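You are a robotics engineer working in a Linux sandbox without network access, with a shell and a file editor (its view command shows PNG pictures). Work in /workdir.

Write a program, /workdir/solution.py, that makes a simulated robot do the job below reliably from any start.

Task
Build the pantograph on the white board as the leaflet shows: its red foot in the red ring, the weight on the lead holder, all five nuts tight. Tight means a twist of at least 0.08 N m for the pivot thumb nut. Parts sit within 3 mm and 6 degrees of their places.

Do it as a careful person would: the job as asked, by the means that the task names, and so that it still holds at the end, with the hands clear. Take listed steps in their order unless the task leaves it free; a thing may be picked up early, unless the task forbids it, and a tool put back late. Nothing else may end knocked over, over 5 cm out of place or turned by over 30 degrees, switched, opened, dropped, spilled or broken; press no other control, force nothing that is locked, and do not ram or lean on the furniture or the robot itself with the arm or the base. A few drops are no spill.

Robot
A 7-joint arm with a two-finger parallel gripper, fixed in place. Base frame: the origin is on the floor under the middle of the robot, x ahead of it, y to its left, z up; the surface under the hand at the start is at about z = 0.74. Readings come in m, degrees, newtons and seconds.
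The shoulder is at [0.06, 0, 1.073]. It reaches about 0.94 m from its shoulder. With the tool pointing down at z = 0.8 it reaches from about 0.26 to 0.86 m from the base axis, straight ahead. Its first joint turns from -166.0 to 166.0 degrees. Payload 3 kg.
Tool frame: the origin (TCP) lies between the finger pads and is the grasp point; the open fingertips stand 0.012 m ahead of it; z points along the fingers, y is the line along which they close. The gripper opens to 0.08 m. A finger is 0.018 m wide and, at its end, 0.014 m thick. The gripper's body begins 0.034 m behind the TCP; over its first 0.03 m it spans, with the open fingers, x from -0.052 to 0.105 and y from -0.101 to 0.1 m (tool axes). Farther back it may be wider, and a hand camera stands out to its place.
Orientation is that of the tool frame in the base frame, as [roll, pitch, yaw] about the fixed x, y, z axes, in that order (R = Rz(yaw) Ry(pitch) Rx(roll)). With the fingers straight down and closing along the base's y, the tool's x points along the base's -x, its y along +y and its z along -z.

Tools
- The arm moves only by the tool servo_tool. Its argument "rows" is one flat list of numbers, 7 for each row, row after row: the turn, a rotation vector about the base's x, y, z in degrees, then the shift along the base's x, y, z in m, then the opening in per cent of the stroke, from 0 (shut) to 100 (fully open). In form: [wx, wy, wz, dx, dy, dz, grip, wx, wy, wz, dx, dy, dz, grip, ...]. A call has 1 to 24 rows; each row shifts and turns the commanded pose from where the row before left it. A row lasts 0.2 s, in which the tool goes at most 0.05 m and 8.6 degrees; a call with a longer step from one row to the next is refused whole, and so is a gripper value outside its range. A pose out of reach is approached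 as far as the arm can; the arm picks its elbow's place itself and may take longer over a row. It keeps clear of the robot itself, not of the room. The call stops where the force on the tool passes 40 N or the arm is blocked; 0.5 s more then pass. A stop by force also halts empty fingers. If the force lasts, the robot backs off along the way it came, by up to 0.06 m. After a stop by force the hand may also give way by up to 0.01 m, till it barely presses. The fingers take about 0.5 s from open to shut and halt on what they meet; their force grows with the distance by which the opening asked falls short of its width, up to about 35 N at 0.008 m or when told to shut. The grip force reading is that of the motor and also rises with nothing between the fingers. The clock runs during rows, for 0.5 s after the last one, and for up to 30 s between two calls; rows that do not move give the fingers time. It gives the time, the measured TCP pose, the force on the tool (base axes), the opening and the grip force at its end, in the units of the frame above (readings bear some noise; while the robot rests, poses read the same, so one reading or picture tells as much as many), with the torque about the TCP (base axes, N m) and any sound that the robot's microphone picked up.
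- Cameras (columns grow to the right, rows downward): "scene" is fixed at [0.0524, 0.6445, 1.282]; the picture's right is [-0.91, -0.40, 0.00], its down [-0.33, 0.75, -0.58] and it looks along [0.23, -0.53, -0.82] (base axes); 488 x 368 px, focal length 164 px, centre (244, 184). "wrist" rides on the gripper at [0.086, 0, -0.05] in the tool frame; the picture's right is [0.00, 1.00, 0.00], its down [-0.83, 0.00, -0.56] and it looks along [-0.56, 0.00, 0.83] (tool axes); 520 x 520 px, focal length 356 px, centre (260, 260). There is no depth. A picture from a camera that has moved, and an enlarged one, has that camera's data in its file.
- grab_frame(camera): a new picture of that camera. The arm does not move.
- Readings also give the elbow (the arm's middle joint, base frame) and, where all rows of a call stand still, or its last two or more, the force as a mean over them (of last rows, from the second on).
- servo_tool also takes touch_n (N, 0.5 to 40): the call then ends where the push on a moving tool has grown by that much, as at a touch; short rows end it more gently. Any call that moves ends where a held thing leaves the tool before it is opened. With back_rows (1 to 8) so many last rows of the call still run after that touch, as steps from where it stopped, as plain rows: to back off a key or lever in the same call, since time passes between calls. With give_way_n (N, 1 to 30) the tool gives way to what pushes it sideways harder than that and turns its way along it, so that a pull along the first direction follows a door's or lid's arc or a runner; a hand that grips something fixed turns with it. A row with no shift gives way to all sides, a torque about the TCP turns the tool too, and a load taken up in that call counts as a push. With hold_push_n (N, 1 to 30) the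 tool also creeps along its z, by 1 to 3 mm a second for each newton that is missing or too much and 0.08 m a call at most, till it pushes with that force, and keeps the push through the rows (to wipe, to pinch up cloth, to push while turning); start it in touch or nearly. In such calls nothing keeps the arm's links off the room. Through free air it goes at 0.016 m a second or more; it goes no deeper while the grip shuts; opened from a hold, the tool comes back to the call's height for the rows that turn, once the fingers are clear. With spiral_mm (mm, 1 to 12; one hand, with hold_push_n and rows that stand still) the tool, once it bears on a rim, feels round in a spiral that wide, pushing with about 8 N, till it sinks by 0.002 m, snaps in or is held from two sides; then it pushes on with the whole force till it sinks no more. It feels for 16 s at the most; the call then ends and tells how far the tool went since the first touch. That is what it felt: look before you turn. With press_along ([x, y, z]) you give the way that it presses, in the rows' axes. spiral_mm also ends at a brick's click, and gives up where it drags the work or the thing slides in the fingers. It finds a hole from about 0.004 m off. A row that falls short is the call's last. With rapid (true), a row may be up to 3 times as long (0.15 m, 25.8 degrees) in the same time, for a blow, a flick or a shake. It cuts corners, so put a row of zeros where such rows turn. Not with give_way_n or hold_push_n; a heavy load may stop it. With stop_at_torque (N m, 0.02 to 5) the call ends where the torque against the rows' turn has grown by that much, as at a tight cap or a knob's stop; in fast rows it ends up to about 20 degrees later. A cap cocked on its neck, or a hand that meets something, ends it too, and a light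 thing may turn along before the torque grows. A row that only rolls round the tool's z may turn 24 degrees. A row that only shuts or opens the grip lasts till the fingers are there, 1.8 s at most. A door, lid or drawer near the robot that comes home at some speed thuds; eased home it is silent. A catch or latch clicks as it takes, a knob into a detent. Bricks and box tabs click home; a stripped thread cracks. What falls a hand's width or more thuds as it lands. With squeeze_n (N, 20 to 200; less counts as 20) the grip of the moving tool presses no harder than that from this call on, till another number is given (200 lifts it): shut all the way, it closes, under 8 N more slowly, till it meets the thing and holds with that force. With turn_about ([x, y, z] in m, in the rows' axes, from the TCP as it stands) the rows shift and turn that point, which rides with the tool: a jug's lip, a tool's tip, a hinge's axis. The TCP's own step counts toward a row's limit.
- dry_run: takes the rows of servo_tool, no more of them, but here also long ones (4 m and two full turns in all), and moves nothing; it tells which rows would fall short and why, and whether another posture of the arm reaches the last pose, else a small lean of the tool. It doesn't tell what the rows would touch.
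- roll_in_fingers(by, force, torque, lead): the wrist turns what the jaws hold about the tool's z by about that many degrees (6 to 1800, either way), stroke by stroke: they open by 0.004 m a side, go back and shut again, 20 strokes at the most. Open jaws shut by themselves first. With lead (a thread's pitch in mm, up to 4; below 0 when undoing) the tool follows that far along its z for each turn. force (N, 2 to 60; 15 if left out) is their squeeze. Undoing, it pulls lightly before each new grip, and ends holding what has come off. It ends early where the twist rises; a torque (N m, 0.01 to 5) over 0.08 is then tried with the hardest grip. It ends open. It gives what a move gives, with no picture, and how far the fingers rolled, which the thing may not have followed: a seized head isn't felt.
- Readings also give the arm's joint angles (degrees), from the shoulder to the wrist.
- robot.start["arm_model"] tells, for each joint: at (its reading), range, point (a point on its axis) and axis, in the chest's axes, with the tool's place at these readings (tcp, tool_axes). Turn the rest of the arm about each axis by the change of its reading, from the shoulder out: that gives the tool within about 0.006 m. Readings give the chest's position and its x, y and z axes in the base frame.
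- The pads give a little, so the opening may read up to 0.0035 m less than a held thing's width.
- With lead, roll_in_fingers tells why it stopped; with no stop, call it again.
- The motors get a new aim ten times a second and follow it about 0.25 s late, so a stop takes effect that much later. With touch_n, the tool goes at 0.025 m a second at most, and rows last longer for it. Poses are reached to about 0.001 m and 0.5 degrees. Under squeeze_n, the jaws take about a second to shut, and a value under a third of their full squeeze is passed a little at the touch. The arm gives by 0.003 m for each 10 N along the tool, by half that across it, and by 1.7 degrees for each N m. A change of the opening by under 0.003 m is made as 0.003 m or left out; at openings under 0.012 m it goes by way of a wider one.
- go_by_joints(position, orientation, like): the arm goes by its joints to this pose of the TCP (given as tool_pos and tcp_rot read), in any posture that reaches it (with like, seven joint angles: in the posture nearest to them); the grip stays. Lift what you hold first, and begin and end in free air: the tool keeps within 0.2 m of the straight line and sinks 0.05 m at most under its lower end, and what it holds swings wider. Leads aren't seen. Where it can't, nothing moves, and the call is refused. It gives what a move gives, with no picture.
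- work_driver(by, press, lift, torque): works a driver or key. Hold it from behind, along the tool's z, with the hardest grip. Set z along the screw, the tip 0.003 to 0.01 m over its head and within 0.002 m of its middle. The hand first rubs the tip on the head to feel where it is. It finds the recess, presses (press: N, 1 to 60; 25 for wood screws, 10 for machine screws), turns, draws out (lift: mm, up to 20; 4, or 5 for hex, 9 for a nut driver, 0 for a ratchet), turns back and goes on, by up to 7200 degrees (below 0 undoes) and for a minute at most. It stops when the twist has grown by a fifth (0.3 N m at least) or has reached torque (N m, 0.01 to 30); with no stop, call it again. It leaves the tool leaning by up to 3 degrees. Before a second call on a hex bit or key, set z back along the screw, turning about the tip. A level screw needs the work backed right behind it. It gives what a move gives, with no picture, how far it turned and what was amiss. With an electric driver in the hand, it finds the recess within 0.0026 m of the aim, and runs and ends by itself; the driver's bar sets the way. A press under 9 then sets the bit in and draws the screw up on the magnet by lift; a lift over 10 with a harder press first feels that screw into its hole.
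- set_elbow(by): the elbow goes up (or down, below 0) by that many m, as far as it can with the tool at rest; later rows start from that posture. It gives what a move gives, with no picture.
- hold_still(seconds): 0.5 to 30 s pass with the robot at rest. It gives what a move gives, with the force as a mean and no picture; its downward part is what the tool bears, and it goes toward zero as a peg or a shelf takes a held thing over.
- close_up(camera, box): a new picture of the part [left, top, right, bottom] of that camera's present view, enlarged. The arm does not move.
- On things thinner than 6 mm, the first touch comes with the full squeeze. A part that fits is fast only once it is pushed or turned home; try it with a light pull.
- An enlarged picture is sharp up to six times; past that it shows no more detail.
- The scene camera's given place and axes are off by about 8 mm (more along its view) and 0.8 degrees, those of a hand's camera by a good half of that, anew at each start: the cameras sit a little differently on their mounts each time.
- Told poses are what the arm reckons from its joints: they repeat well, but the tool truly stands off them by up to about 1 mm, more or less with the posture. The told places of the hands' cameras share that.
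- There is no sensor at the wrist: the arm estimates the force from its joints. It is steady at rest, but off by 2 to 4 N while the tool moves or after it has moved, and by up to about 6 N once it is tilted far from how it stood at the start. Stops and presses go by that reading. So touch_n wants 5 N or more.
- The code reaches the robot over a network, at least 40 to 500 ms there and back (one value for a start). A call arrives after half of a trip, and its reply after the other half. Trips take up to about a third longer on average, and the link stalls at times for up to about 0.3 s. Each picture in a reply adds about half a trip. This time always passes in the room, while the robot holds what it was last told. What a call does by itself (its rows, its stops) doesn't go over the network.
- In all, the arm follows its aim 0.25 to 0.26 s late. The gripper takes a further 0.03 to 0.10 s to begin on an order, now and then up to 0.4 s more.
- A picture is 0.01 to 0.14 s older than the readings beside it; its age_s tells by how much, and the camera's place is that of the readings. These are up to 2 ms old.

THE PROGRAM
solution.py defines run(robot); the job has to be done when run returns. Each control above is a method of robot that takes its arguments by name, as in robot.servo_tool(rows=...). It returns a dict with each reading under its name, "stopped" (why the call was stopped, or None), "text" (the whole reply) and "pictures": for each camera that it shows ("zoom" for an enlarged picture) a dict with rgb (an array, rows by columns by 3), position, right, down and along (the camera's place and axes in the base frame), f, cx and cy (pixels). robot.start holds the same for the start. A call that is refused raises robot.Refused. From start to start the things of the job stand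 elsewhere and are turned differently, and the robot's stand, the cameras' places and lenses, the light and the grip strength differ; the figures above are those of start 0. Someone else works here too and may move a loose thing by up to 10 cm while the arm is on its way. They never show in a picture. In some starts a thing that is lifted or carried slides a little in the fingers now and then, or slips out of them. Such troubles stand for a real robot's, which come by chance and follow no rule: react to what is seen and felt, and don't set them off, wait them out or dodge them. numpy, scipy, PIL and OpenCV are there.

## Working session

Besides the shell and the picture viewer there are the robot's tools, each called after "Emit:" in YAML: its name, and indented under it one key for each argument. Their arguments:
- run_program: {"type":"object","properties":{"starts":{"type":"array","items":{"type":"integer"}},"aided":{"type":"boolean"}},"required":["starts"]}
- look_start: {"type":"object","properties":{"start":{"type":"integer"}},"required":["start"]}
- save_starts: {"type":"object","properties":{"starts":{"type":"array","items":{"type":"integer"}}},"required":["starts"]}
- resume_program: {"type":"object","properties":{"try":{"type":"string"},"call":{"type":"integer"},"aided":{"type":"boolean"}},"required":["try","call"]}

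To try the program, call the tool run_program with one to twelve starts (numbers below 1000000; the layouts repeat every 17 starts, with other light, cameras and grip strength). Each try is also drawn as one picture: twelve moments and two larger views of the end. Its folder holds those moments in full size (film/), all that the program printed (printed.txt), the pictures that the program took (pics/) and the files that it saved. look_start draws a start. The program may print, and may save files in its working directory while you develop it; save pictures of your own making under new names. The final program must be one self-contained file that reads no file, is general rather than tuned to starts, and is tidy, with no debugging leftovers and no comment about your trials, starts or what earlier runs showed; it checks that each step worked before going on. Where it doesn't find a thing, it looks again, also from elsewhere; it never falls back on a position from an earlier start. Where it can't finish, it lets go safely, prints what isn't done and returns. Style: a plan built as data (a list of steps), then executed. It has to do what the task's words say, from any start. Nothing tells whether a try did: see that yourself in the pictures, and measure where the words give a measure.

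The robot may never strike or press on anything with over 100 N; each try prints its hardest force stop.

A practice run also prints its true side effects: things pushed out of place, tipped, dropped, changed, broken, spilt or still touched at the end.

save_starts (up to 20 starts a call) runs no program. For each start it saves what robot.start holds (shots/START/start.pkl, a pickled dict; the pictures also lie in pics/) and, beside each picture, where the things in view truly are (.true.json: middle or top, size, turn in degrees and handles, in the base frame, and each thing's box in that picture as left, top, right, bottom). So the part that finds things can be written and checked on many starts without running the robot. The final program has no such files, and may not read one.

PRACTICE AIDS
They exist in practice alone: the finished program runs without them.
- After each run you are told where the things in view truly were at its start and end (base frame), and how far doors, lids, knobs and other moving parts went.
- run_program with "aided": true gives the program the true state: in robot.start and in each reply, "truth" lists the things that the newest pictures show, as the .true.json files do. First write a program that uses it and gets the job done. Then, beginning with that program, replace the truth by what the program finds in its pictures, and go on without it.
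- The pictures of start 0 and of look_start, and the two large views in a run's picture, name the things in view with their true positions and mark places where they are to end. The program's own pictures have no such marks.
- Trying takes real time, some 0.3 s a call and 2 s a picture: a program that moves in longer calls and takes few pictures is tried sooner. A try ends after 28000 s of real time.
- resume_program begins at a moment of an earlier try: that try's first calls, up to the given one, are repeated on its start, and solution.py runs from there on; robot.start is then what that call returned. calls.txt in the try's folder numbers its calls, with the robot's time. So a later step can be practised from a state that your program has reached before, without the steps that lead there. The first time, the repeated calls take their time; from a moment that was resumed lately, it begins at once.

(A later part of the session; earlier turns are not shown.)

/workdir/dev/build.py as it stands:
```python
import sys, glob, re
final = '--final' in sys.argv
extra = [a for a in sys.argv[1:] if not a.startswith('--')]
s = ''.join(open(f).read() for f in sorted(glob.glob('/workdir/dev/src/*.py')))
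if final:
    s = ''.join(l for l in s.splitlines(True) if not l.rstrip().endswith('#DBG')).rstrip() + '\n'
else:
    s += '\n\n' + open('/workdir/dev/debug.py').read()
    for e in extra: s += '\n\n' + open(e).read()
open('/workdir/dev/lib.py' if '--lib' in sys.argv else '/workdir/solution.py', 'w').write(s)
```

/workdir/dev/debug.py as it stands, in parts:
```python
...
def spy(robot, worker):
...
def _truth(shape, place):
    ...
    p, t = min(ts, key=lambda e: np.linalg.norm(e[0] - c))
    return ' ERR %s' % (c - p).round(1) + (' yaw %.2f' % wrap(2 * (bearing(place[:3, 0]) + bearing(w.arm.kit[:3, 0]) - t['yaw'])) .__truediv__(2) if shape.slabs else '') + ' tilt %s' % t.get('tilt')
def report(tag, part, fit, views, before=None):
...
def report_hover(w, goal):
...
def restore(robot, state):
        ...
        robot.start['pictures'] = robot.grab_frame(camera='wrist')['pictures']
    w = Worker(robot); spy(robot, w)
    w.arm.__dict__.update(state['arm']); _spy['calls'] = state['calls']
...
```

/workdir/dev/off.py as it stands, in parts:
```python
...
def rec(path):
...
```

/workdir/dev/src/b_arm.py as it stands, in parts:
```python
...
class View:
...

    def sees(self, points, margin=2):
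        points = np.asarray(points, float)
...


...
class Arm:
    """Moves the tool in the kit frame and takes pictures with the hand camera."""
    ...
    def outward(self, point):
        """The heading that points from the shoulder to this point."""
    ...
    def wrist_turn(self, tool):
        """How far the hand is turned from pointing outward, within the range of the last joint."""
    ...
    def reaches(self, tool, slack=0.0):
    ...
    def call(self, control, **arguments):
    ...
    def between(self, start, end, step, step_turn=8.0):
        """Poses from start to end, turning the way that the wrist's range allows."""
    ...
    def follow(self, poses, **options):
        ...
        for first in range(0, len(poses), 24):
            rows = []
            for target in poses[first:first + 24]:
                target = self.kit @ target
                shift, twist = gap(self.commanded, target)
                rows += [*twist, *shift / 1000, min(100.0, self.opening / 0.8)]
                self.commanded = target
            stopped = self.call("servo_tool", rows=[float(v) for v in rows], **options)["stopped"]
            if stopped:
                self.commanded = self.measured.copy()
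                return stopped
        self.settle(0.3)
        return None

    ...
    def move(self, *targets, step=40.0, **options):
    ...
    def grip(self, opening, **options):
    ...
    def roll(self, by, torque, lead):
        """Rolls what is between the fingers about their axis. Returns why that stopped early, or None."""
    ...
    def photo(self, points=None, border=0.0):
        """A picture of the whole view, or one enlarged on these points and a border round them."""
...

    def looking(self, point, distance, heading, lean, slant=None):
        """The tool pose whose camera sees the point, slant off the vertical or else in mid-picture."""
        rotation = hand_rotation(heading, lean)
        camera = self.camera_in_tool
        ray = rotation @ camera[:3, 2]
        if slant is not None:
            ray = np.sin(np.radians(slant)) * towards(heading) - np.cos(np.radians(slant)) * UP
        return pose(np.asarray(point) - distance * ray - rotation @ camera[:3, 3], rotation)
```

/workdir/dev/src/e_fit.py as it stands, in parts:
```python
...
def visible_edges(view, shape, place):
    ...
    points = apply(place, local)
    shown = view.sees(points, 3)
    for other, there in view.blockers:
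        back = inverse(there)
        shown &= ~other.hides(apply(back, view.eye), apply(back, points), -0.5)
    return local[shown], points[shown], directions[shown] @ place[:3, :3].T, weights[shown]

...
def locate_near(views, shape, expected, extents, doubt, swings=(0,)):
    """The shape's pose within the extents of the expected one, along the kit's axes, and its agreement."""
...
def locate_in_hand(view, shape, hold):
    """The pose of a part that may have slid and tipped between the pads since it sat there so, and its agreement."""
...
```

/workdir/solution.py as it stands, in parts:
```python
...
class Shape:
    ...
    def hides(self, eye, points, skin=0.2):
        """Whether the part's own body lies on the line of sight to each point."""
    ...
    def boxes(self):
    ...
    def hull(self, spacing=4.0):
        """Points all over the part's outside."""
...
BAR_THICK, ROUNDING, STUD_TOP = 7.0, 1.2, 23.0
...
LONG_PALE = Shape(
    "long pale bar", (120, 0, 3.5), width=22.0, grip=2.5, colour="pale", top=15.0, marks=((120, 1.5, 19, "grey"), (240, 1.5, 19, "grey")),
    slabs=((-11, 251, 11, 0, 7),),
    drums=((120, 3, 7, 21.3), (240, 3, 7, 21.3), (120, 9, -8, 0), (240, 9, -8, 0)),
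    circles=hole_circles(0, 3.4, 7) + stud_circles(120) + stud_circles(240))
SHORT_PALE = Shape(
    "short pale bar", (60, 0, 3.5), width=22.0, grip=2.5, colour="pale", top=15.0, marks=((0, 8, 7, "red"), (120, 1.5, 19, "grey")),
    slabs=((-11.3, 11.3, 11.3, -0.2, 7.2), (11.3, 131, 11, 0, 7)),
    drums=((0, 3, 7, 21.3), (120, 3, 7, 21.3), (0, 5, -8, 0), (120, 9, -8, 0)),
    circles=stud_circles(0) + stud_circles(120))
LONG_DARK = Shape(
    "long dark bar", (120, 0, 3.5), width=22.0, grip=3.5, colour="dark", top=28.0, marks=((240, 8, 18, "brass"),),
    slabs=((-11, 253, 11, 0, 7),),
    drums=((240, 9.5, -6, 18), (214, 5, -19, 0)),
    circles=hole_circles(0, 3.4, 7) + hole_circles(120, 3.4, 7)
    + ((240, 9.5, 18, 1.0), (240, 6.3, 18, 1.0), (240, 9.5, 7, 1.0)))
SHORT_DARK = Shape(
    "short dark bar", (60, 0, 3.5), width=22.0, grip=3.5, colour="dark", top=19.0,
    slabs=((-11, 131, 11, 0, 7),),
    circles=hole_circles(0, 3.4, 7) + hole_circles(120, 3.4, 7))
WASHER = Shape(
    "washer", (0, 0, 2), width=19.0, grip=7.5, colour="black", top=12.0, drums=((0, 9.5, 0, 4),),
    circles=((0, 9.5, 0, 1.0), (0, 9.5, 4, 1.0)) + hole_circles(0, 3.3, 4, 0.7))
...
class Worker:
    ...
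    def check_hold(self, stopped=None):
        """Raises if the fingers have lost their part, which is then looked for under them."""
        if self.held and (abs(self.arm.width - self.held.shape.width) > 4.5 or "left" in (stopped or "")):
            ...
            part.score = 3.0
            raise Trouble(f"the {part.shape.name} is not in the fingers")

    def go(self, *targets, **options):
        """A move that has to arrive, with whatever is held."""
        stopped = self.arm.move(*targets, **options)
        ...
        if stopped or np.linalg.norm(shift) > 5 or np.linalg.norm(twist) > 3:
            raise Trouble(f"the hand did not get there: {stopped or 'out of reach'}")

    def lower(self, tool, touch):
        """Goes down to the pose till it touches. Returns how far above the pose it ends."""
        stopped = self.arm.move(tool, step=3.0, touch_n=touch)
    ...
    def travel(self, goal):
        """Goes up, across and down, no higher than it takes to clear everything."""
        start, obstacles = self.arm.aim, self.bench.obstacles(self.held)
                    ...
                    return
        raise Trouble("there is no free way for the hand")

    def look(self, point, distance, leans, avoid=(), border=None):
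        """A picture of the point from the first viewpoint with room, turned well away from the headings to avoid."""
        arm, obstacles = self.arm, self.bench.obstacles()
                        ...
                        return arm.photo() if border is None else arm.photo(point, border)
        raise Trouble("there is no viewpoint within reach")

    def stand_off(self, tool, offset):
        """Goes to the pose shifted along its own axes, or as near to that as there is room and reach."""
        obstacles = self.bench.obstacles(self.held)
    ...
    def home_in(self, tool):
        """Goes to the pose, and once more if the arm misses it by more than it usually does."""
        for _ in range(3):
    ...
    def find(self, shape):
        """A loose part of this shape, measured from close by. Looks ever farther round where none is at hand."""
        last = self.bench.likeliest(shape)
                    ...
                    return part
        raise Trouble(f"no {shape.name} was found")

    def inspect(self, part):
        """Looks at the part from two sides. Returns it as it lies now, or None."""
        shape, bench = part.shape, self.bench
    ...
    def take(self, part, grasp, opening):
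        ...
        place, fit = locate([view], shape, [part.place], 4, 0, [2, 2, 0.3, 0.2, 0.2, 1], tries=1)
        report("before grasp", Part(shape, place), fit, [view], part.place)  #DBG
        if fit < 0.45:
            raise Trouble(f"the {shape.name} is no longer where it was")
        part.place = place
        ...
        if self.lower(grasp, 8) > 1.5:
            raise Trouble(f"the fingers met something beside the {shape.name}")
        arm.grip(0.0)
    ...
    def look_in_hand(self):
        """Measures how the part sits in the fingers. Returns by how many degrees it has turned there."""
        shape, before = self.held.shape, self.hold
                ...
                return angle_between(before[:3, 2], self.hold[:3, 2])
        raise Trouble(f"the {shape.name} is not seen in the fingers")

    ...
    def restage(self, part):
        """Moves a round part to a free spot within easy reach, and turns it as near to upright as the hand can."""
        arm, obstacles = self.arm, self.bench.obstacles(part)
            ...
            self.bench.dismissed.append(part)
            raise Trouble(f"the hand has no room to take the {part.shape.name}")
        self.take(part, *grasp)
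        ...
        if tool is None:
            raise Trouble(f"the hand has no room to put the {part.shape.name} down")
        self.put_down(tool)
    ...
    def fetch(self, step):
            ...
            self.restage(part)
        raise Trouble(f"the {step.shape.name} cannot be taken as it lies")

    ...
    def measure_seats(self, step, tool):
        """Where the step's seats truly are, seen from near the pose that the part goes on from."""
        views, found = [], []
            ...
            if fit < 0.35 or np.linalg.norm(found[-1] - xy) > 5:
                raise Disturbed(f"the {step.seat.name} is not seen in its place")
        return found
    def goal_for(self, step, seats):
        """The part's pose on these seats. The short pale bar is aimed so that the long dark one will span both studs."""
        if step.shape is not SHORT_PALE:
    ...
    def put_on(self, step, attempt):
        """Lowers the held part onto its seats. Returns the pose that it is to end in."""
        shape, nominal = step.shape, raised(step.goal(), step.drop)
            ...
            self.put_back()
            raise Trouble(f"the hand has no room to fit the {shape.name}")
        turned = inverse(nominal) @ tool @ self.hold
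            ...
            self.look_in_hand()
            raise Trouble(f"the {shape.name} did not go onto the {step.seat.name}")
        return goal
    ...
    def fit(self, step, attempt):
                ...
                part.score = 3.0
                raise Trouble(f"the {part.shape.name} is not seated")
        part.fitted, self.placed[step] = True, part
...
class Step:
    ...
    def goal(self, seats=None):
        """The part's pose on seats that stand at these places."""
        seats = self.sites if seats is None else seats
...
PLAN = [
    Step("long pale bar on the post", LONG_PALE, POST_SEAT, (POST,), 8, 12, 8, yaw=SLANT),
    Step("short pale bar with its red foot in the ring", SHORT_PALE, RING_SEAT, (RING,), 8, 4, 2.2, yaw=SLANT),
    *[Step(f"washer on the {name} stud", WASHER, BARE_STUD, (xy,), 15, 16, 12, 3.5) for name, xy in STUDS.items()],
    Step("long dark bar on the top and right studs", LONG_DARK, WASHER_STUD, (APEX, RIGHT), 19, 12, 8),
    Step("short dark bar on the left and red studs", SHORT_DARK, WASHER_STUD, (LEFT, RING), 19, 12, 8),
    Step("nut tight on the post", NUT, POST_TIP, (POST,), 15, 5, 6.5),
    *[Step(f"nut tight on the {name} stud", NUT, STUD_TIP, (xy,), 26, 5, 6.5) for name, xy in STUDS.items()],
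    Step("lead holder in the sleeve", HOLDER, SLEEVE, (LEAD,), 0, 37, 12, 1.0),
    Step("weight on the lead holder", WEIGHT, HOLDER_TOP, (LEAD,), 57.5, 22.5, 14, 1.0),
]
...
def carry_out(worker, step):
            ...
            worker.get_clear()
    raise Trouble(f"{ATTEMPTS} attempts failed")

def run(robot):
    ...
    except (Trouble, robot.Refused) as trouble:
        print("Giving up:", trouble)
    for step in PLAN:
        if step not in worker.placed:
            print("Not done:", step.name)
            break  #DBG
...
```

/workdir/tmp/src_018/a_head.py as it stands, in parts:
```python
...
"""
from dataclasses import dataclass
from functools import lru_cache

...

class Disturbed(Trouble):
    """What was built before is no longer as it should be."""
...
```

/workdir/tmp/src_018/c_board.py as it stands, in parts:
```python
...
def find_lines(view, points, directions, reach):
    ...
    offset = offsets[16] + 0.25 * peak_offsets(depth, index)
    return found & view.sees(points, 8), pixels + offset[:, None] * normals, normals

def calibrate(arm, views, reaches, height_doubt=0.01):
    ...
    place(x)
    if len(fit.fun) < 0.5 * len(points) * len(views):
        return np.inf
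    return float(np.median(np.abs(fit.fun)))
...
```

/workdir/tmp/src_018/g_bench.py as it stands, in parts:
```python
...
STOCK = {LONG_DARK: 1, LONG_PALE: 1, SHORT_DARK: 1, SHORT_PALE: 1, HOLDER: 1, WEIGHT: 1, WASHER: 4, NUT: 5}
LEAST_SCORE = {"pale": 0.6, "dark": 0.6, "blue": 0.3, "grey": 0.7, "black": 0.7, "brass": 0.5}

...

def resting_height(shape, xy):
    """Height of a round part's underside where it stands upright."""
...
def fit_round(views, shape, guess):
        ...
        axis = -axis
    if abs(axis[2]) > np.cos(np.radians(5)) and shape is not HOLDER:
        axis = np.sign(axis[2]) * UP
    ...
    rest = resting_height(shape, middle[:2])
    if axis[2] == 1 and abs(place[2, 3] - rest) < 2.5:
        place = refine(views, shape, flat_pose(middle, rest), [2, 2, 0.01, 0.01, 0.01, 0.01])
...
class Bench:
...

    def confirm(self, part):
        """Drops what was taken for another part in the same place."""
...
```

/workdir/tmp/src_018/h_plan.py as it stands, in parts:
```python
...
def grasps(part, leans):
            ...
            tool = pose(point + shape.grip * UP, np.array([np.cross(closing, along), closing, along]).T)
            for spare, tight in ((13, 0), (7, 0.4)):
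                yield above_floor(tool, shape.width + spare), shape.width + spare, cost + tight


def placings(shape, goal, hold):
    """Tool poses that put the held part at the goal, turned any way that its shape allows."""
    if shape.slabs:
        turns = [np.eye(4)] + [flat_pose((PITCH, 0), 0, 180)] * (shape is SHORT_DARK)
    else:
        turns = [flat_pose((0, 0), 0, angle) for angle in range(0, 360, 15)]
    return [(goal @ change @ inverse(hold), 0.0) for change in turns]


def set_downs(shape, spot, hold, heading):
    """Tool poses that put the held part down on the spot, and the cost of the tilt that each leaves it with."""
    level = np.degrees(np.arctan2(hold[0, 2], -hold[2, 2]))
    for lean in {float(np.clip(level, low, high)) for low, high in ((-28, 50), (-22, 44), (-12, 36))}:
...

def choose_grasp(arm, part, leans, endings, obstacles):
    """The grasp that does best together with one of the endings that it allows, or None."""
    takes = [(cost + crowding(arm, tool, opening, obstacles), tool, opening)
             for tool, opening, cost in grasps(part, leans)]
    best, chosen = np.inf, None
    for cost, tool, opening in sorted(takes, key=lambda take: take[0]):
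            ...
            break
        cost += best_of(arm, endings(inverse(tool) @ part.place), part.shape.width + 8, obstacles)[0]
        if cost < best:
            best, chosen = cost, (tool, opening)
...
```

```bash
cd /workdir && cat > dev/src/i_work.py <<'E'
# ---------------------------------------------------------------------------------------------
# Moving, looking at parts and taking them
# ---------------------------------------------------------------------------------------------

TRAY_ENDS = [(-320, 70), (-320, -90), (320, -90), (320, 70)]
WHOLE_KIT = [(-400, -130), (-400, 90), (-150, 50), (-150, -110), (150, -110), (150, 50), (400, 90), (400, -130)]


class Handler:
    """Handles one loose part at a time."""

    def __init__(self, robot):
        self.arm, self.bench = Arm(robot), Bench()
        self.held, self.hold, self.taken_from = None, None, None
        self.pads_aside = 0.0

    # -- Moving ---------------------------------------------------------------------------------

    def clearance(self, tool, obstacles):
        free = room(tool, hand_boxes(self.arm.opening), obstacles).min()
        return min(free, room(tool @ self.hold, self.held.shape.boxes(), obstacles).min()) if self.held else free

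    def check_hold(self, stopped=None):
        """Raises if the fingers have lost their part, which is then looked for under them."""
        if self.held and (abs(self.arm.width - self.held.shape.width) > 4.5 or "left" in (stopped or "")):
            part, self.held = self.held, None
            part.place = self.arm.tool @ self.hold
            part.place = raised(part.place, floor_at(part.middle) + part.shape.top / 2 - part.middle[2])
            part.score = JUST_HANDLED
            raise Trouble(f"the {part.shape.name} is not in the fingers")

    def go(self, *targets, **options):
        """A move that has to arrive, with whatever is held."""
        stopped = self.arm.move(*targets, **options)
        self.check_hold(stopped)
        shift, twist = gap(self.arm.tool, targets[-1])
        if stopped or np.linalg.norm(shift) > 5 or np.linalg.norm(twist) > 3:
            raise Trouble(f"the hand did not get there: {stopped or 'out of reach'}")

    def rise(self, height, step=10.0):
        self.check_hold(self.arm.move(raised(self.arm.aim, height), step=step))

    def lower(self, tool, touch):
        """Goes down to the pose till it touches. Returns how far above the pose it ends."""
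        stopped = self.arm.move(tool, step=3.0, touch_n=touch)
        self.check_hold(stopped)
        return self.arm.tool[2, 3] - tool[2, 3] if stopped else 0.0

    def travel(self, goal):
        """Goes up, across and down, no higher than it takes to clear everything."""
        start, obstacles = self.arm.aim, self.bench.obstacles(self.held)
        for lift in (0, 10, 20, 35, 55, 80, 120, 180, 260):
            level = min(start[2, 3], goal[2, 3]) + lift
            first, last = (raised(tool, max(0.0, level - tool[2, 3])) for tool in (start, goal))
            straight = self.arm.between(first, last, 15.0, 4.0)
            bulges = np.sin(np.pi * np.arange(1, len(straight) + 1) / len(straight))
            for inward in (0, 60, 130, -60):
                way = [shifted(tool, -inward * bulge * towards(self.arm.outward(tool[:3, 3])))
                       for tool, bulge in zip(straight, bulges)]
                if all(self.arm.reaches(tool, 12) and self.clearance(tool, obstacles) > 10 for tool in [first] + way):
                    if first[2, 3] > start[2, 3] + 1:
                        self.go(first, step=25.0)
                    self.go(*way[::-2][::-1])
                    if last[2, 3] > goal[2, 3] + 1:
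                        self.go(goal, step=15.0)
                    return
        raise Trouble("there is no free way for the hand")

    def look(self, point, distance, leans, avoid=(), border=None):
        """A picture of the point from the first viewpoint with room, turned well away from the headings to avoid."""
        arm, obstacles = self.arm, self.bench.obstacles()
        headings = [arm.outward(point) + swing for swing in (0, 45, -45, 90, -85, 135, 180)]
        headings = [h for h in headings if all(abs(wrap(h - other)) > 50 for other in avoid)]
        headings.sort(key=lambda h: abs(arm.wrist_turn(pose(point, hand_rotation(h))) - arm.wrist_turn(arm.aim)))
        for farther in (0, 40, 90):
            for lean in leans:
                for heading in headings:
                    tool = arm.looking(point, distance + farther, heading, lean)
                    if arm.reaches(tool) and self.clearance(tool, obstacles) > 15:
                        self.travel(tool)
                        return arm.photo() if border is None else arm.photo(point, border)
        raise Trouble("there is no viewpoint within reach")

    def stand_off(self, tool, offset):
        """Goes to the pose shifted along its own axes, or as near to that as there is room and reach."""
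        obstacles = self.bench.obstacles(self.held)
        for share in (1.0, 0.5, 0.0):
            for lift in range(0, 61, 6):
                goal = raised(tool @ pose(np.multiply(offset, (share, share, 1))), lift)
                if self.arm.reaches(goal) and self.clearance(goal, obstacles) > 10:
                    return self.travel(goal)
        return self.travel(raised(tool, 45))

    def home_in(self, tool):
        """Goes to the pose, and once more if the arm misses it by more than it usually does."""
        for _ in range(3):
            self.go(tool, step=12.0)
            shift, twist = gap(self.arm.tool, tool)
            if np.linalg.norm(shift[:2]) < 0.7 and abs(twist[2]) < 0.35:
                break

    def get_clear(self):
        """Rises clear of everything; empty fingers open first."""
        if not self.held and self.arm.width < 60:
            self.arm.grip(max(self.arm.width + 6, 20.0))
        if self.arm.tool[2, 3] < 100:
            self.rise(110 - self.arm.tool[2, 3])

    # -- Finding --------------------------------------------------------------------------------

    def survey(self, centres):
        self.arm.grip(80.0)
        views = [self.look(np.array([*centre, TRAY_Z]), 330, (28, 18, 8, -4)) for centre in centres]
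        if self.bench.tone is None:
            self.bench.tone = tray_tone(views)
        self.bench.take_stock(views)
        print("stock", [(p.shape.name, round(p.score, 1), *p.middle[:2].round().astype(int).tolist()) for p in self.bench.parts if not p.fitted], file=_log)  #DBG

    def find(self, shape):
        """A loose part of this shape, measured from close by. Looks ever farther round where none is at hand."""
        last = self.bench.likeliest(shape)
        nearby = [last.middle[:2] + [0, y] for y in (-40, 40)] if last else TRAY_ENDS
        for centres in (None, nearby, WHOLE_KIT, TRAY_ENDS):
            if centres:
                self.survey(centres)
            for _ in range(len(self.bench.loose(shape)) + 1):
                part = self.bench.likeliest(shape)
                part = part and self.inspect(part)
                if part:
                    return part
        raise Trouble(f"no {shape.name} was found")

    def inspect(self, part):
        """Looks at the part from two sides. Returns it as it lies now, or None."""
        shape, bench = part.shape, self.bench
        self.arm.grip(80.0)
        size = np.ptp(shape.hull(), axis=0).max()
        above = self.look(part.middle, 170 + 0.5 * size, (30, 20, 10, 0, -10))
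        bench.parts.remove(part)
        bench.take_stock([above], [s for s in STOCK if s is shape or not s.slabs])
        near = [p for p in bench.loose(shape) if np.linalg.norm((p.middle - part.middle)[:2]) < 130]
        if near:
            part = min(near, key=lambda p: np.linalg.norm(p.middle - part.middle))
        else:
            bench.parts.append(part)
        yaw = bearing(part.place[:3, 0])
        avoid = [yaw, yaw + 180] if shape.slabs else [heading_of(above.tool)]
        views = [above, self.look(part.middle, 140 + 0.4 * size, (0, 12, -10, 24), avoid, 0.5 * size + 25)]
        for view in views:
            view.blockers = bench.in_front_of(part)
        if shape.slabs:
            part.place, fit = fit_bar(views, shape, part.middle, yaw, bench.tone)
        else:
            part.place, fit = fit_round(views, shape, part.place)
        report("inspect", part, fit, views)  #DBG
        if fit < (0.5 if near else 0.6) or bench.is_double(part):
            bench.dismiss(part)
            return None
        bench.confirm(part)
        return part

    # -- Taking and letting go ------------------------------------------------------------------

    def reach_for(self, part, grasp, opening):
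        """Looks at the part once more, and lowers the open fingers round it."""
        arm, shape = self.arm, part.shape
        hold = inverse(grasp) @ part.place
        arm.grip(opening)
        self.stand_off(grasp, (-50, 0, -70))
        view = arm.photo(apply(part.place, shape.hull(20.0)), 8)
        view.blockers = self.bench.in_front_of(part)
        place, fit = locate_near([view], shape, part.place, (4, 4, 0), [2, 2, 0.3, 0.2, 0.2, 1])
        report("before grasp", Part(shape, place), fit, [view], part.place)  #DBG
        if fit < 0.45:
            raise Trouble(f"the {shape.name} is no longer where it was")
        part.place = place
        grasp = above_floor(place @ inverse(hold) @ pose((0, -self.pads_aside, 0)), opening)
        self.travel(raised(grasp, 40 if shape is HOLDER else 25))
        self.home_in(raised(grasp, 14))
        if self.lower(grasp, 8) > 1.5:
            raise Trouble(f"the fingers met something beside the {shape.name}")

    def take(self, part, grasp, opening):
        self.reach_for(part, grasp, opening)
        self.arm.grip(0.0)
        self.held, self.taken_from = part, part.place
        self.hold = centred(part.shape, inverse(self.arm.tool) @ part.place)
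        self.check_hold()
        self.rise(45 if part.shape is HOLDER else 18, 6.0)
        self.look_in_hand()
        if not part.shape.slabs:
            self.pads_aside = float(np.clip(apply(self.hold, part.shape.middle)[1], -1, 1))

    def look_in_hand(self):
        """Measures how the part sits in the fingers. Returns by how many degrees it has turned there."""
        shape, before = self.held.shape, self.hold
        view = self.arm.photo(apply(self.arm.tool @ before, shape.hull(20.0)), 10)
        place, fit = locate_in_hand(view, shape, before)
        report("in hand", Part(shape, place), fit, [view], view.tool @ before)  #DBG
        if fit < 0.5:
            raise BadHold(f"the {shape.name} is not seen in the fingers")
        self.hold = squared(shape, inverse(view.tool) @ place)
        return angle_between(before[:3, 2], self.hold[:3, 2])

    def let_go(self):
        part, self.held = self.held, None
        part.place, part.score = self.arm.tool @ self.hold, JUST_HANDLED
        self.arm.grip(part.shape.width + 8)
        self.rise(45)

    def put_down(self, tool):
        self.travel(raised(tool, 45 if self.held.shape is HOLDER else 18))
        self.lower(tool, 6)
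        self.let_go()

    def put_back(self):
        if self.held:
            self.put_down(above_floor(raised(self.taken_from @ inverse(self.hold), 0.5), self.held.shape.width + 8))

    def restage(self, part):
        """Moves a round part to a free spot within easy reach, and turns it as near to upright as the hand can."""
        arm, obstacles = self.arm, self.bench.obstacles(part)
        spot = free_spot(arm, part.middle, obstacles)

        def endings(hold):
            return set_downs(part.shape, spot, hold, arm.outward(spot))

        grasp = choose_grasp(arm, part, grasps(part, LEANS), endings, obstacles)
        if grasp is None:
            self.bench.dismissed.append(part)
            raise Trouble(f"the hand has no room to take the {part.shape.name}")
        self.take(part, *grasp)
        tool = best_of(arm, endings(self.hold), part.shape.width + 8, obstacles)[1]
        if tool is None:
            raise BadHold(f"the hand has no room to put the {part.shape.name} down")
        self.put_down(tool)


# ---------------------------------------------------------------------------------------------
# Fitting parts and checking the work
# ---------------------------------------------------------------------------------------------

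THREAD_PITCH, TIGHT = 1.0, 0.15


class Builder(Handler):
    """Fits the parts and keeps track of the steps that are done."""

    def __init__(self, robot):
        super().__init__(robot)
        self.placed = {}

    def fetch(self, step):
        """Returns a part for the step: held so that it can be fitted, or else found on its seat."""
        goal = raised(step.goal(), step.drop)
        for _ in range(6):
            part = self.find(step.shape)
            if step.shape is not NUT and step.carries(part):
                return part
            leans = LEANS if step.shape is not NUT else (0,) * (part.tilt < 5)
            grasp = choose_grasp(self.arm, part, grasps(part, leans), lambda hold: placings(step.shape, goal, hold),
                                 self.bench.obstacles(part))
            if grasp:
                (self.reach_for if step.carries(part) else self.take)(part, *grasp)
                return part
            if step.shape.slabs or step.carries(part):
                break
            self.restage(part)
        raise Trouble(f"the {step.shape.name} cannot be taken as it lies")

    def measure_seats(self, step, tool):
        """Where the step's seats truly are, seen from near the pose that the part goes on from."""
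        views, found = [], []
        sideways, near = ((0, 32, -45), (0, -32, -45)), ((-50, 0, -step.travel - 45), (0, 0, -step.travel - 22))
        for offset in sideways if step.shape.slabs else near:
            self.stand_off(tool, offset)
            views.append(self.arm.photo([[*xy, step.seat.middle[2]] for xy in step.sites], 18))
            views[-1].blockers = [(step.shape, views[-1].tool @ self.hold)]
        for xy in step.sites:
            place, fit = locate_near(views, step.seat, flat_pose(xy, 0), (7, 7, 0), [4, 4, 0.4, 0.3, 0.3, 0.1])
            report("seat", Part(step.seat, place), fit, views, flat_pose(xy, 0))  #DBG
            found.append(apply(place, step.seat.middle)[:2])
            if fit < 0.4:
                raise Disturbed(f"the {step.seat.name} is not seen in its place")
        if len(found) == 2 and abs(np.linalg.norm(found[1] - found[0]) - PITCH) > 3:
            raise Disturbed("the studs do not stand as far apart as the holes")
        return found

    def goal_for(self, step, seats):
        """The part's pose on these seats. The short pale bar is aimed so that the long dark one will span both studs."""
        if step.shape is not SHORT_PALE:
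            return step.goal(seats)
        apex = next(apply(p.place, (2 * PITCH, 0, 0))[:2] for p in self.placed.values() if p.shape is LONG_PALE)
        spread = np.degrees(np.arccos(min(1.0, np.linalg.norm(apex - seats[0]) / 2 / PITCH)))
        return flat_pose(seats[0], step.height, bearing(apex - seats[0]) - spread)

    def put_on(self, step, attempt):
        """Lowers the held part onto its seats. Returns the pose that it is to end in."""
        shape, nominal = step.shape, raised(step.goal(), step.drop)
        tool = best_of(self.arm, placings(shape, nominal, self.hold), shape.width + 8, self.bench.obstacles(self.held))[1]
        if tool is None:
            raise BadHold(f"the hand has no room to fit the {shape.name}")
        turned = inverse(nominal) @ tool @ self.hold
        goal = self.goal_for(step, self.measure_seats(step, tool)) @ turned
        for _ in range(3):
            self.travel(raised(goal @ inverse(self.hold), step.travel + 12))
            if self.look_in_hand() < 3:
                break
        tool = shifted(goal @ inverse(self.hold), 1.2 * (attempt > 1) * towards(137.5 * attempt))
        if (shape is NUT and angle_between(tool[:3, 2], -UP) > 4
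                or room(raised(tool, step.drop), hand_boxes(shape.width), self.bench.obstacles(self.held)).min() <= 0):
            raise BadHold(f"the {shape.name} has slid in the fingers")
        self.home_in(raised(tool, step.travel + 3))
        report_hover(self, goal)  #DBG
        short = step.drop + self.lower(raised(tool, step.drop), 6)
        print("lowered", round(short, 2), file=_log)  #DBG
        if short > step.enough or (shape.slabs and self.look_in_hand() > 1.5):
            self.rise(step.travel + 12, 5.0)
            self.look_in_hand()
            raise Trouble(f"the {shape.name} did not go onto the {step.seat.name}")
        return goal

    def measure_seated(self, part, goal):
        """How far above its goal the part's highest end is; endless if the part is not seen there."""
        shape = part.shape
        views = [self.arm.photo(apply(goal, shape.hull(20.0)), 10)]
        if shape.slabs or shape is HOLDER:
            self.arm.grip(80.0)
            avoid = [heading_of(views[0].tool)] * (shape is HOLDER)
            views.append(self.look(part.middle, 130 + np.ptp(shape.hull()[:, 0]) / 2.5, (30, 20, 10, 0)[len(avoid) * 3:],
                                   avoid, 0.5 * np.ptp(shape.hull(), axis=0).max() + 15))
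        for view in views:
            view.blockers = self.bench.in_front_of(part)
        if shape.slabs:
            place, fit = locate_near(views, shape, goal, (3, 3, 3), [2, 2, 3, 0.5, 2, 1], (-1, 0, 1))
        else:
            place, fit = locate_near(views, shape, raised(goal, 2), (1, 1, 5), [0.7, 0.7, 4, 0.5, 0.5, 1])
        report("seated", Part(shape, place), fit, views, goal)  #DBG
        if fit < 0.45:
            return np.inf
        part.place = place
        return np.abs(strays(shape, place, goal)[:, 2]).max()

    def tighten(self, part, goal):
        """Runs the nut down its stud till the twist has risen twice. One that binds high up is taken off again."""
        arm, self.held = self.arm, None
        part.place, part.score = raised(goal, 4), JUST_HANDLED
        torque, firm_before = TIGHT, False
        for by in (1800, 720, 360, 360, 360, 360, 360, 360):
            firm = "torque" in (arm.roll(by, torque, THREAD_PITCH) or "")
            height = self.measure_seated(part, flat_pose(arm.tool[:2, 3], goal[2, 3]))
            print("rolled", by, torque, firm, arm.reply.get("fingers rolled"), round(height, 2), file=_log)  #DBG
            if height == np.inf:
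                raise Trouble("the nut is not seen on its stud")
            if height > 2.4 and (firm or by == 360):
                break
            if firm and firm_before:
                return self.rise(45)
            firm_before = firm
            if not firm and by == 360 and height < 1.2:
                torque = max(0.1, 0.88 * torque)
        for _ in range(3):
            arm.roll(-1800, 2 * TIGHT, -THREAD_PITCH)
            if abs(arm.width - NUT.width) < 4.5:
                arm.opening = 0.0
                self.held, self.hold = part, pose((0, 0, NUT.grip + NUT.middle[2]), hand_rotation(0))
                self.rise(18, 6.0)
                self.look_in_hand()
                break
        raise Trouble("the nut did not run down its thread")

    def fit(self, step, attempt):
        part = self.held or self.fetch(step)
        goal = self.put_on(step, attempt) if self.held else step.goal([part.middle[:2]])
        if step.shape is NUT:
            self.tighten(part, goal)
        elif self.held:
            self.let_go()
            if self.measure_seated(part, goal) > 2.6:
                raise Trouble(f"the {part.shape.name} is not seated")
        part.fitted, self.placed[step] = True, part

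    # -- Checking -------------------------------------------------------------------------------

    def look_over(self):
        """Measures the fitted parts against the printed outline. Raises if one has left its place."""
        arm = self.arm
        arm.grip(80.0)
        whole = self.look(np.array([0.0, 0.0, 10.0]), 310, (30, 20, 10, 0), [0, 180])
        whole.blockers = [(part.shape, part.place) for part in self.placed.values()]
        before = arm.kit
        miss = calibrate(arm, [whole], (5, 3))
        print("registered", round(miss, 2), (inverse(before) @ arm.kit)[:3, 3].round(2), file=_log)  #DBG
        if miss > 1.0:
            arm.kit = before
            whole = arm.photo()
        covered = any(part.shape.colour == "dark" for part in self.placed.values())
        for step, part in list(self.placed.items()):
            shape = part.shape
            if shape is WASHER and covered:
                continue
            view = whole if shape.slabs else arm.photo(apply(part.place, shape.hull(20.0)), 12)
            view.blockers = [(p.shape, p.place) for p in self.placed.values() if p is not part]
            expected = raised(part.place, step.height - part.place[2, 3])
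            place, fit = locate_near([view], shape, expected, (6, 6, 0), [4, 4, 0.3, 0.2, 0.2, 3],
                                     np.arange(-3, 3.1, 0.5) if shape.slabs else (0,))
            report("review", Part(shape, place), fit, [view], step.goal())  #DBG
            if fit < 0.4:
                part.fitted, part.score = False, JUST_HANDLED
                del self.placed[step]
                raise Trouble(f"the {shape.name} is no longer in its place")
            part.place = place

    def square_up(self, part, goal):
        """Closes the fingers on a fitted bar where it ought to lie, which swings it there."""
        there = Part(part.shape, goal)
        grasp = choose_grasp(self.arm, there, squeezes(there), None, self.bench.obstacles(part))
        if grasp is None:
            raise Trouble(f"the hand has no room to set the {part.shape.name} straight")
        self.reach_for(part, *grasp)
        self.arm.grip(0.0)
        self.arm.grip(grasp[1])
        self.rise(45)

    def review(self, slack):
        """Sees that all is in place, and swings the bars onto their outline where the play lets them lie beside it."""
        for _ in range(5):
            self.look_over()
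            aside = {step: np.abs(strays(step.shape, part.place, step.goal())[:, 1]).max()
                     for step, part in self.placed.items() if step.shape.slabs}
            print("aside", np.round(list(aside.values()), 2), file=_log)  #DBG
            step = next((step for step in aside if aside[step] > slack), None)
            if step is None:
                return
            self.square_up(self.placed[step], step.goal())
            slack = min(slack + 0.3, 2.6)
        raise Trouble("the bars do not come to lie on their outline")


E
cat > dev/src/j_run.py <<'E'
# ---------------------------------------------------------------------------------------------
# The plan
# ---------------------------------------------------------------------------------------------

@dataclass(frozen=True, eq=False)
class Fit:
    """A step that puts one part in its place."""
    name: str
    shape: Shape
    seat: Shape           # what the part goes onto
    sites: tuple          # where its one or two seats stand
    height: float         # of its underside once it is home
    travel: float         # how far it slides down its seats
    enough: float         # how near to home the hand has to bring it
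    drop: float = 0.3     # how far above home it is let go
    yaw: float = 0.0      # where a bar with one seat points

    def goal(self, seats=None):
        """The part's pose on seats that stand at these places."""
        seats = self.sites if seats is None else seats
        if len(seats) == 1:
            return flat_pose(seats[0], self.height, self.yaw)
        along = unit(seats[1] - seats[0])
        return flat_pose((seats[0] + seats[1] - PITCH * along) / 2, self.height, bearing(along))

    def carries(self, part):
        """Whether the part is on this step's seats; a nut may be anywhere on its thread."""
        off = np.abs(strays(self.shape, part.place, self.goal()))
        aside = [2, 4] if self.shape.slabs and len(self.sites) == 1 else [5, 5]
        return ((np.linalg.norm(off[:, :2], axis=1) < aside).all()
                and off[:, 2].max() < (self.enough if self.shape is NUT else 2.6))

    def is_done(self, builder):
        return self in builder.placed

    def carry_out(self, builder, attempt):
        builder.fit(self, attempt)


@dataclass(eq=False)
class Check:
    """A step that looks the work over and sets the bars straight."""
    name: str
    slack: float          # how far a bar's end may lie beside its place
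    passed: bool = False

    def is_done(self, builder):
        return self.passed

    def carry_out(self, builder, attempt):
        builder.review(self.slack)
        self.passed = True


def make_plan():
    studs = {"left": LEFT, "top": APEX, "right": RIGHT, "red": RING}
    slant = bearing(APEX - POST)
    return [
        Fit("long pale bar on the post", LONG_PALE, POST_SEAT, (POST,), 8, 12, 8, yaw=slant),
        Fit("short pale bar with its red foot in the ring", SHORT_PALE, RING_SEAT, (RING,), 8, 4, 2.2, yaw=slant),
        *[Fit(f"washer on the {name} stud", WASHER, BARE_STUD, (xy,), 15, 16, 12, 3.5) for name, xy in studs.items()],
        Fit("long dark bar on the top and right studs", LONG_DARK, WASHER_STUD, (APEX, RIGHT), 19, 12, 8),
        Fit("short dark bar on the left and red studs", SHORT_DARK, WASHER_STUD, (LEFT, RING), 19, 12, 8),
        Fit("nut tight on the post", NUT, POST_TIP, (POST,), 15, 5, 6.5),
        *[Fit(f"nut tight on the {name} stud", NUT, STUD_TIP, (xy,), 26, 5, 6.5) for name, xy in studs.items()],
        Check("bars straight on their outline", 1.3),
        Fit("lead holder in the sleeve", HOLDER, SLEEVE, (LEAD,), 0, 37, 12, 1.0),
        Fit("weight on the lead holder", WEIGHT, HOLDER_TOP, (LEAD,), 57.5, 22.5, 14, 1.0),
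        Check("everything in its place", 2.2),
    ]


ATTEMPTS = 10


def execute(builder, plan):
    """Takes the first step that is not done, till none is left. After a trouble it first puts things in order."""
    failures, trouble = Counter(), None
    while step := next((step for step in plan if not step.is_done(builder)), None):
        if failures[step] == ATTEMPTS:
            raise Trouble(f"{ATTEMPTS} attempts failed")
        print("STEP", step.name, file=_log)  #DBG
        try:
            if trouble:
                builder.get_clear()
                stuck = isinstance(trouble, Disturbed) or failures[step] % 4 == 3
                if stuck or isinstance(trouble, BadHold):
                    builder.put_back()
                if stuck and builder.placed:
                    builder.review(1.5)
            step.carry_out(builder, failures[step])
            trouble = None
        except (Trouble, builder.arm.robot.Refused) as error:
            print(f"{step.name}: {error}")
            print("TROUBLE", error, file=_log)  #DBG
            trouble = error
            failures[step] += 1


def run(robot):
    builder, plan = Builder(robot), make_plan()
    spy(robot, builder)  #DBG
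    try:
        find_board(builder.arm)
        builder.survey(TRAY_ENDS)
        execute(builder, plan)
    except (Trouble, robot.Refused) as trouble:
        print("Giving up:", trouble)
    finally:
        for step in plan:
            if not step.is_done(builder):
                print("Not done:", step.name)
                break  #DBG
        for action in (builder.put_back, builder.get_clear):
            with suppress(Trouble, robot.Refused):
                action()
E
python3 - <<'E'
def sub(path, old, new, count=1):
    s = open(path).read()
    assert old in s, (path, old)
    open(path, 'w').write(s.replace(old, new, count))
p='dev/src/a_head.py'
sub(p,'from dataclasses import dataclass\n','from collections import Counter\nfrom contextlib import suppress\nfrom dataclasses import dataclass\n')
sub(p,'''class Disturbed(Trouble):''','''class BadHold(Trouble):
    """The part in the fingers has to be put down and taken anew."""


class Disturbed(Trouble):''')
p='dev/src/b_arm.py'
sub(p,'''            rows = []
            for target in poses[first:first + 24]:
                target = self.kit @ target
                shift, twist = gap(self.commanded, target)
                rows += [*twist, *shift / 1000, min(100.0, self.opening / 0.8)]
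                self.commanded = target
            stopped = self.call("servo_tool", rows=[float(v) for v in rows], **options)["stopped"]
            if stopped:
                self.commanded = self.measured.copy()
                return stopped
''','''            rows, way = [], [self.commanded] + [self.kit @ target for target in poses[first:first + 24]]
            for shift, twist in map(gap, way, way[1:]):
                rows += [*twist, *shift / 1000, min(100.0, self.opening / 0.8)]
            stopped = self.call("servo_tool", rows=[float(v) for v in rows], **options)["stopped"]
            self.commanded = self.measured.copy() if stopped else way[-1]
            if stopped:
                return stopped
''')
sub(p,'''    def sees(self, points, margin=2):''','''    def behind_blockers(self, points):
        hidden = np.zeros(len(points), bool)
        for shape, place in self.blockers:
            back = inverse(place)
            hidden |= shape.hides(apply(back, self.eye), apply(back, points), -0.5)
        return hidden

    def sees(self, points, margin=2):''')
sub(p,'''    def looking(self, point, distance, heading, lean, slant=None):
        """The tool pose whose camera sees the point, slant off the vertical or else in mid-picture."""
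        rotation = hand_rotation(heading, lean)
        camera = self.camera_in_tool
        ray = rotation @ camera[:3, 2]
        if slant is not None:
            ray = np.sin(np.radians(slant)) * towards(heading) - np.cos(np.radians(slant)) * UP
        return pose(np.asarray(point) - distance * ray - rotation @ camera[:3, 3], rotation)
''','''    def looking(self, point, distance, heading, lean):
        """The tool pose whose camera has the point in mid-picture."""
        rotation = hand_rotation(heading, lean)
        return pose(np.asarray(point) - rotation @ apply(self.camera_in_tool, (0, 0, distance)), rotation)
''')
p='dev/src/e_fit.py'
sub(p,'''    shown = view.sees(points, 3)
    for other, there in view.blockers:
        back = inverse(there)
        shown &= ~other.hides(apply(back, view.eye), apply(back, points), -0.5)
''','''    shown = view.sees(points, 3) & ~view.behind_blockers(points)
''')
p='dev/src/c_board.py'
sub(p,'''    return found & view.sees(points, 8), pixels''','''    return found & view.sees(points, 8) & ~view.behind_blockers(points), pixels''')
sub(p,'''    if len(fit.fun) < 0.5 * len(points) * len(views):
''','''    if len(fit.fun) < 0.5 * sum(np.count_nonzero(~view.behind_blockers(points)) for view in views):
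''')
p='dev/src/g_bench.py'
sub(p,'''LEAST_SCORE = {''','''JUST_HANDLED = 3.0
LEAST_SCORE = {''')
sub(p,'''    if abs(axis[2]) > np.cos(np.radians(5)) and shape is not HOLDER:''','''    if abs(axis[2]) > np.cos(np.radians(12)) and shape is not HOLDER:''')
sub(p,'''abs(place[2, 3] - rest) < 2.5:''','''abs(place[2, 3] - rest) < 3:''')
sub(p,'''def resting_height(''','''def strays(shape, place, goal):
    """How far the part's two ends lie from where the goal has them, along the goal's axes."""
    ends = np.outer((0, 2), shape.middle)
    local = apply(inverse(goal) @ place, ends)
    if shape is SHORT_DARK:
        local[:, :2] = local[np.argsort(local[:, 0]), :2]
    return local - ends


def resting_height(''')
sub(p,'''    def confirm(self, part):''','''    def is_double(self, part):
        """Whether what was taken for a loose part is one that has been fitted."""
        return any(p.fitted and np.linalg.norm(p.middle - part.middle) < 6 for p in self.parts if p.shape is part.shape)

    def confirm(self, part):''')
p='dev/src/h_plan.py'
sub(p,'''            for spare, tight in ((13, 0), (7, 0.4)):
                yield above_floor(tool, shape.width + spare), shape.width + spare, cost + tight
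''','''            for spare, tight in ((13, 0), (7, 0.4)):
                lifted = above_floor(tool, shape.width + spare)
                x, _, z = apply(inverse(lifted), point)
                if abs(x) < 8 and z < 11.6:
                    yield lifted, shape.width + spare, cost + tight + 0.15 * (lifted[2, 3] - tool[2, 3])


def squeezes(bar):
    """Poses and openings with which the hand could swing a fitted bar, the farther from its pivot the better."""
    for share in (0.75, 0.65, 0.3):
        point = apply(bar.place, (2 * share * bar.shape.middle[0], 0, BAR_THICK / 2 + bar.shape.grip))
        for swing in (0, 180):
            for lean in LEANS[:5]:
                tool = pose(point, hand_rotation(bearing(bar.place[:3, 0]) + swing, lean))
                yield above_floor(tool, 42), 42, 3 * (1 - share)
''')
sub(p,'''def choose_grasp(arm, part, leans, endings, obstacles):
    """The grasp that does best together with one of the endings that it allows, or None."""
    takes = [(cost + crowding(arm, tool, opening, obstacles), tool, opening)
             for tool, opening, cost in grasps(part, leans)]
''','''def choose_grasp(arm, part, options, endings, obstacles):
    """The grasp that does best, together with one of the endings that it allows if there are any, or None."""
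    takes = [(cost + crowding(arm, tool, opening, obstacles), tool, opening) for tool, opening, cost in options]
''')
sub(p,'''        cost += best_of(arm, endings(inverse(tool) @ part.place), part.shape.width + 8, obstacles)[0]
''','''        if endings:
            cost += best_of(arm, endings(inverse(tool) @ part.place), part.shape.width + 8, obstacles)[0]
''')
p='dev/debug.py'
sub(p,''' + ' tilt %s' % t.get('tilt')''',''' + ' tilt %s' % t.get('tilt') + (' turn %s' % t.get('yaw') if shape is NUT else '')''')
sub(p,'w = Worker(robot)','w = Builder(robot)')
E
python3 dev/build.py --lib && python3 dev/build.py && python3 -c "import ast;ast.parse(open('solution.py').read())" && cat > tmp/t13.py <<'E'
import sys,glob,time; sys.path.insert(0,'/workdir/dev')
from off import *
DOUBT={'before grasp':((4,4,0),[2,2,.3,.2,.2,1]),'seat':((7,7,0),[4,4,.4,.3,.3,.1])}
for run in sys.argv[1:]:
  for f in sorted(glob.glob(f'/workdir/runs/{run}/r*.pkl')):
    R=rec(f); S=R['S']; t=time.time()
    if R['tag'] in DOUBT: pl,fit=locate_near(R['V'],S,R['before'],*DOUBT[R['tag']])
    elif R['tag']=='seated':
        if S.slabs: pl,fit=locate_near(R['V'],S,R['before'],(3,3,3),[2,2,3,.5,2,1],(-1,0,1))
        else:
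            g=R['before'] if S is not NUT else flat_pose(R['V'][0].tool[:2,3],R['before'][2,3])
            pl,fit=locate_near(R['V'],S,raised(g,2),(1,1,5),[.7,.7,4,.5,.5,1])
    else: continue
    d=pl[:3,3]-R['place'][:3,3]
    if abs(fit-R['fit'])>0.05 or np.abs(d).max()>0.5 or R['tag']=='seated' and S.slabs: print(f[-11:-4],R['tag'],S.name,'%.2f -> %.2f'%(R['fit'],fit),d.round(1),strays(S,pl,R['before'])[:,2].round(1),'%.1fs'%(time.time()-t))
E
python3 tmp/t13.py 018_start36 018_start37 018_start40
```

```text
36/r002 before grasp long pale bar 0.29 -> 0.27 [-0.3  6.6  2.3] [0. 0.] 0.1s
36/r004 before grasp long pale bar 0.62 -> 0.72 [0.  0.7 1.3] [ 0.1 -0. ] 0.1s
36/r012 seated long pale bar 0.66 -> 0.65 [0.2 0.2 0.2] [0.2 0. ] 0.3s
36/r019 seated short pale bar 0.71 -> 0.71 [-0.  -0.1  0.4] [1.6 0.3] 0.3s
36/r038 seated washer 0.83 -> 0.82 [ 0.3  0.3 -0.5] [0.1 0.1] 0.1s
37/r007 seated long pale bar 0.72 -> 0.69 [-0.1  0.2  0.1] [1.2 2.4] 0.3s
37/r014 seated short pale bar 0.55 -> 0.55 [ 0. -0.  0.] [1.3 0.5] 0.3s
37/r038 seated washer 0.80 -> 0.84 [ 0.7  0.6 -1.1] [0.3 0.3] 0.1s
37/r046 seated long dark bar 0.73 -> 0.73 [-0.  -0.   0.3] [ 0.6 -0.4] 0.2s
37/r054 seated short dark bar 0.77 -> 0.77 [ 0.  -0.   0.1] [1.  0.4] 0.2s
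37/r069 seated nut 0.76 -> 0.96 [ 1.2 -1.7 -1.1] [1.4 1.4] 0.1s
37/r070 seated nut 0.74 -> 0.93 [ 1.8 -1.5  1.2] [0.9 0.9] 0.1s
37/r077 seated nut 0.86 -> 0.93 [ 1.  -1.3 -0.9] [1.2 1.2] 0.1s
37/r106 seated lead holder 0.64 -> 0.66 [-0.5  0.5 -0.9] [1.2 1.2] 0.1s
40/r007 seated long pale bar 0.74 -> 0.72 [-0.  -0.2  1.2] [1.8 0.7] 0.3s
40/r014 seated short pale bar 0.78 -> 0.77 [-0.  -0.1  0.3] [1.2 0.5] 0.3s
40/r038 seated washer 0.85 -> 0.86 [-0.6 -0.7 -1.2] [0.1 0.1] 0.1s
40/r046 seated long dark bar 0.87 -> 0.87 [ 0. -0. -0.] [0.9 0. ] 0.3s
40/r054 seated short dark bar 0.82 -> 0.82 [0. 0. 0.] [0.9 0.7] 0.2s
40/r069 seated nut 0.92 -> 0.95 [ 1.3 -1.2 -1. ] [0.7 0.7] 0.1s
40/r070 seated nut 0.82 -> 0.93 [ 1.4 -1.1  1. ] [0.5 0.5] 0.1s
```

```bash
cd /workdir && cat > dev/ed.py <<'E'
def sub(path, old, new, count=1):
    path = '/workdir/dev/src/' + path if '/' not in path else path
    s = open(path).read()
    assert old in s, (path, old)
    open(path, 'w').write(s.replace(old, new, count))
E
PYTHONPATH=dev python3 - <<'E'
from ed import sub
p='i_work.py'
sub(p,'        self.placed = {}\n','        self.placed, self.misses = {}, 0\n')
sub(p,'def put_on(self, step, attempt):','def put_on(self, step):')
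sub(p,'1.2 * (attempt > 1) * towards(137.5 * attempt)','1.2 * (self.misses > 1) * towards(137.5 * self.misses)')
sub(p,'''            self.rise(step.travel + 12, 5.0)
''','''            self.misses += 1
            self.rise(step.travel + 12, 5.0)
''')
sub(p,'def fit(self, step, attempt):','def fit(self, step):')
sub(p,'self.put_on(step, attempt) if','self.put_on(step) if')
sub(p,'part.fitted, self.placed[step] = True, part','part.fitted, self.placed[step], self.misses = True, part, 0')
sub(p,'''"""How far above its goal the part's highest end is; endless if the part is not seen there."""''','''"""How far off its goal's height the part's first end or its middle is; endless if it is not seen there."""''')
sub(p,'''        return np.abs(strays(shape, place, goal)[:, 2]).max()
''','''        heights = strays(shape, place, goal)[:, 2]
        return max(abs(heights[0]), abs(heights.mean()))
''')
sub(p,'self.measure_seated(part, goal) > 2.6','self.measure_seated(part, goal) > 2.8')
p='j_run.py'
sub(p,'''    def carry_out(self, builder, attempt):
        builder.fit(self, attempt)''','''    def carry_out(self, builder):
        builder.fit(self)''')
sub(p,'def carry_out(self, builder, attempt):','def carry_out(self, builder):')
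sub(p,'step.carry_out(builder, failures[step])','step.carry_out(builder)')
sub(p,'else 2.6))','else 2.8))')
E
python3 dev/build.py && python3 - <<'E'
import ast,builtins
src=open('/workdir/solution.py').read(); t=ast.parse(src)
names={n.id for n in ast.walk(t) if isinstance(n,ast.Name) and isinstance(n.ctx,ast.Store)}|{n.name for n in ast.walk(t) if isinstance(n,(ast.FunctionDef,ast.ClassDef))}|{a.arg for a in ast.walk(t) if isinstance(a,ast.arg)}|{(a.asname or a.name) for n in ast.walk(t) if isinstance(n,(ast.Import,ast.ImportFrom)) for a in n.names}|{h.name for h in ast.walk(t) if isinstance(h,ast.ExceptHandler)}
print({n.id for n in ast.walk(t) if isinstance(n,ast.Name) and isinstance(n.ctx,ast.Load)}-names-set(dir(builtins)))
E
```

```text
set()
```

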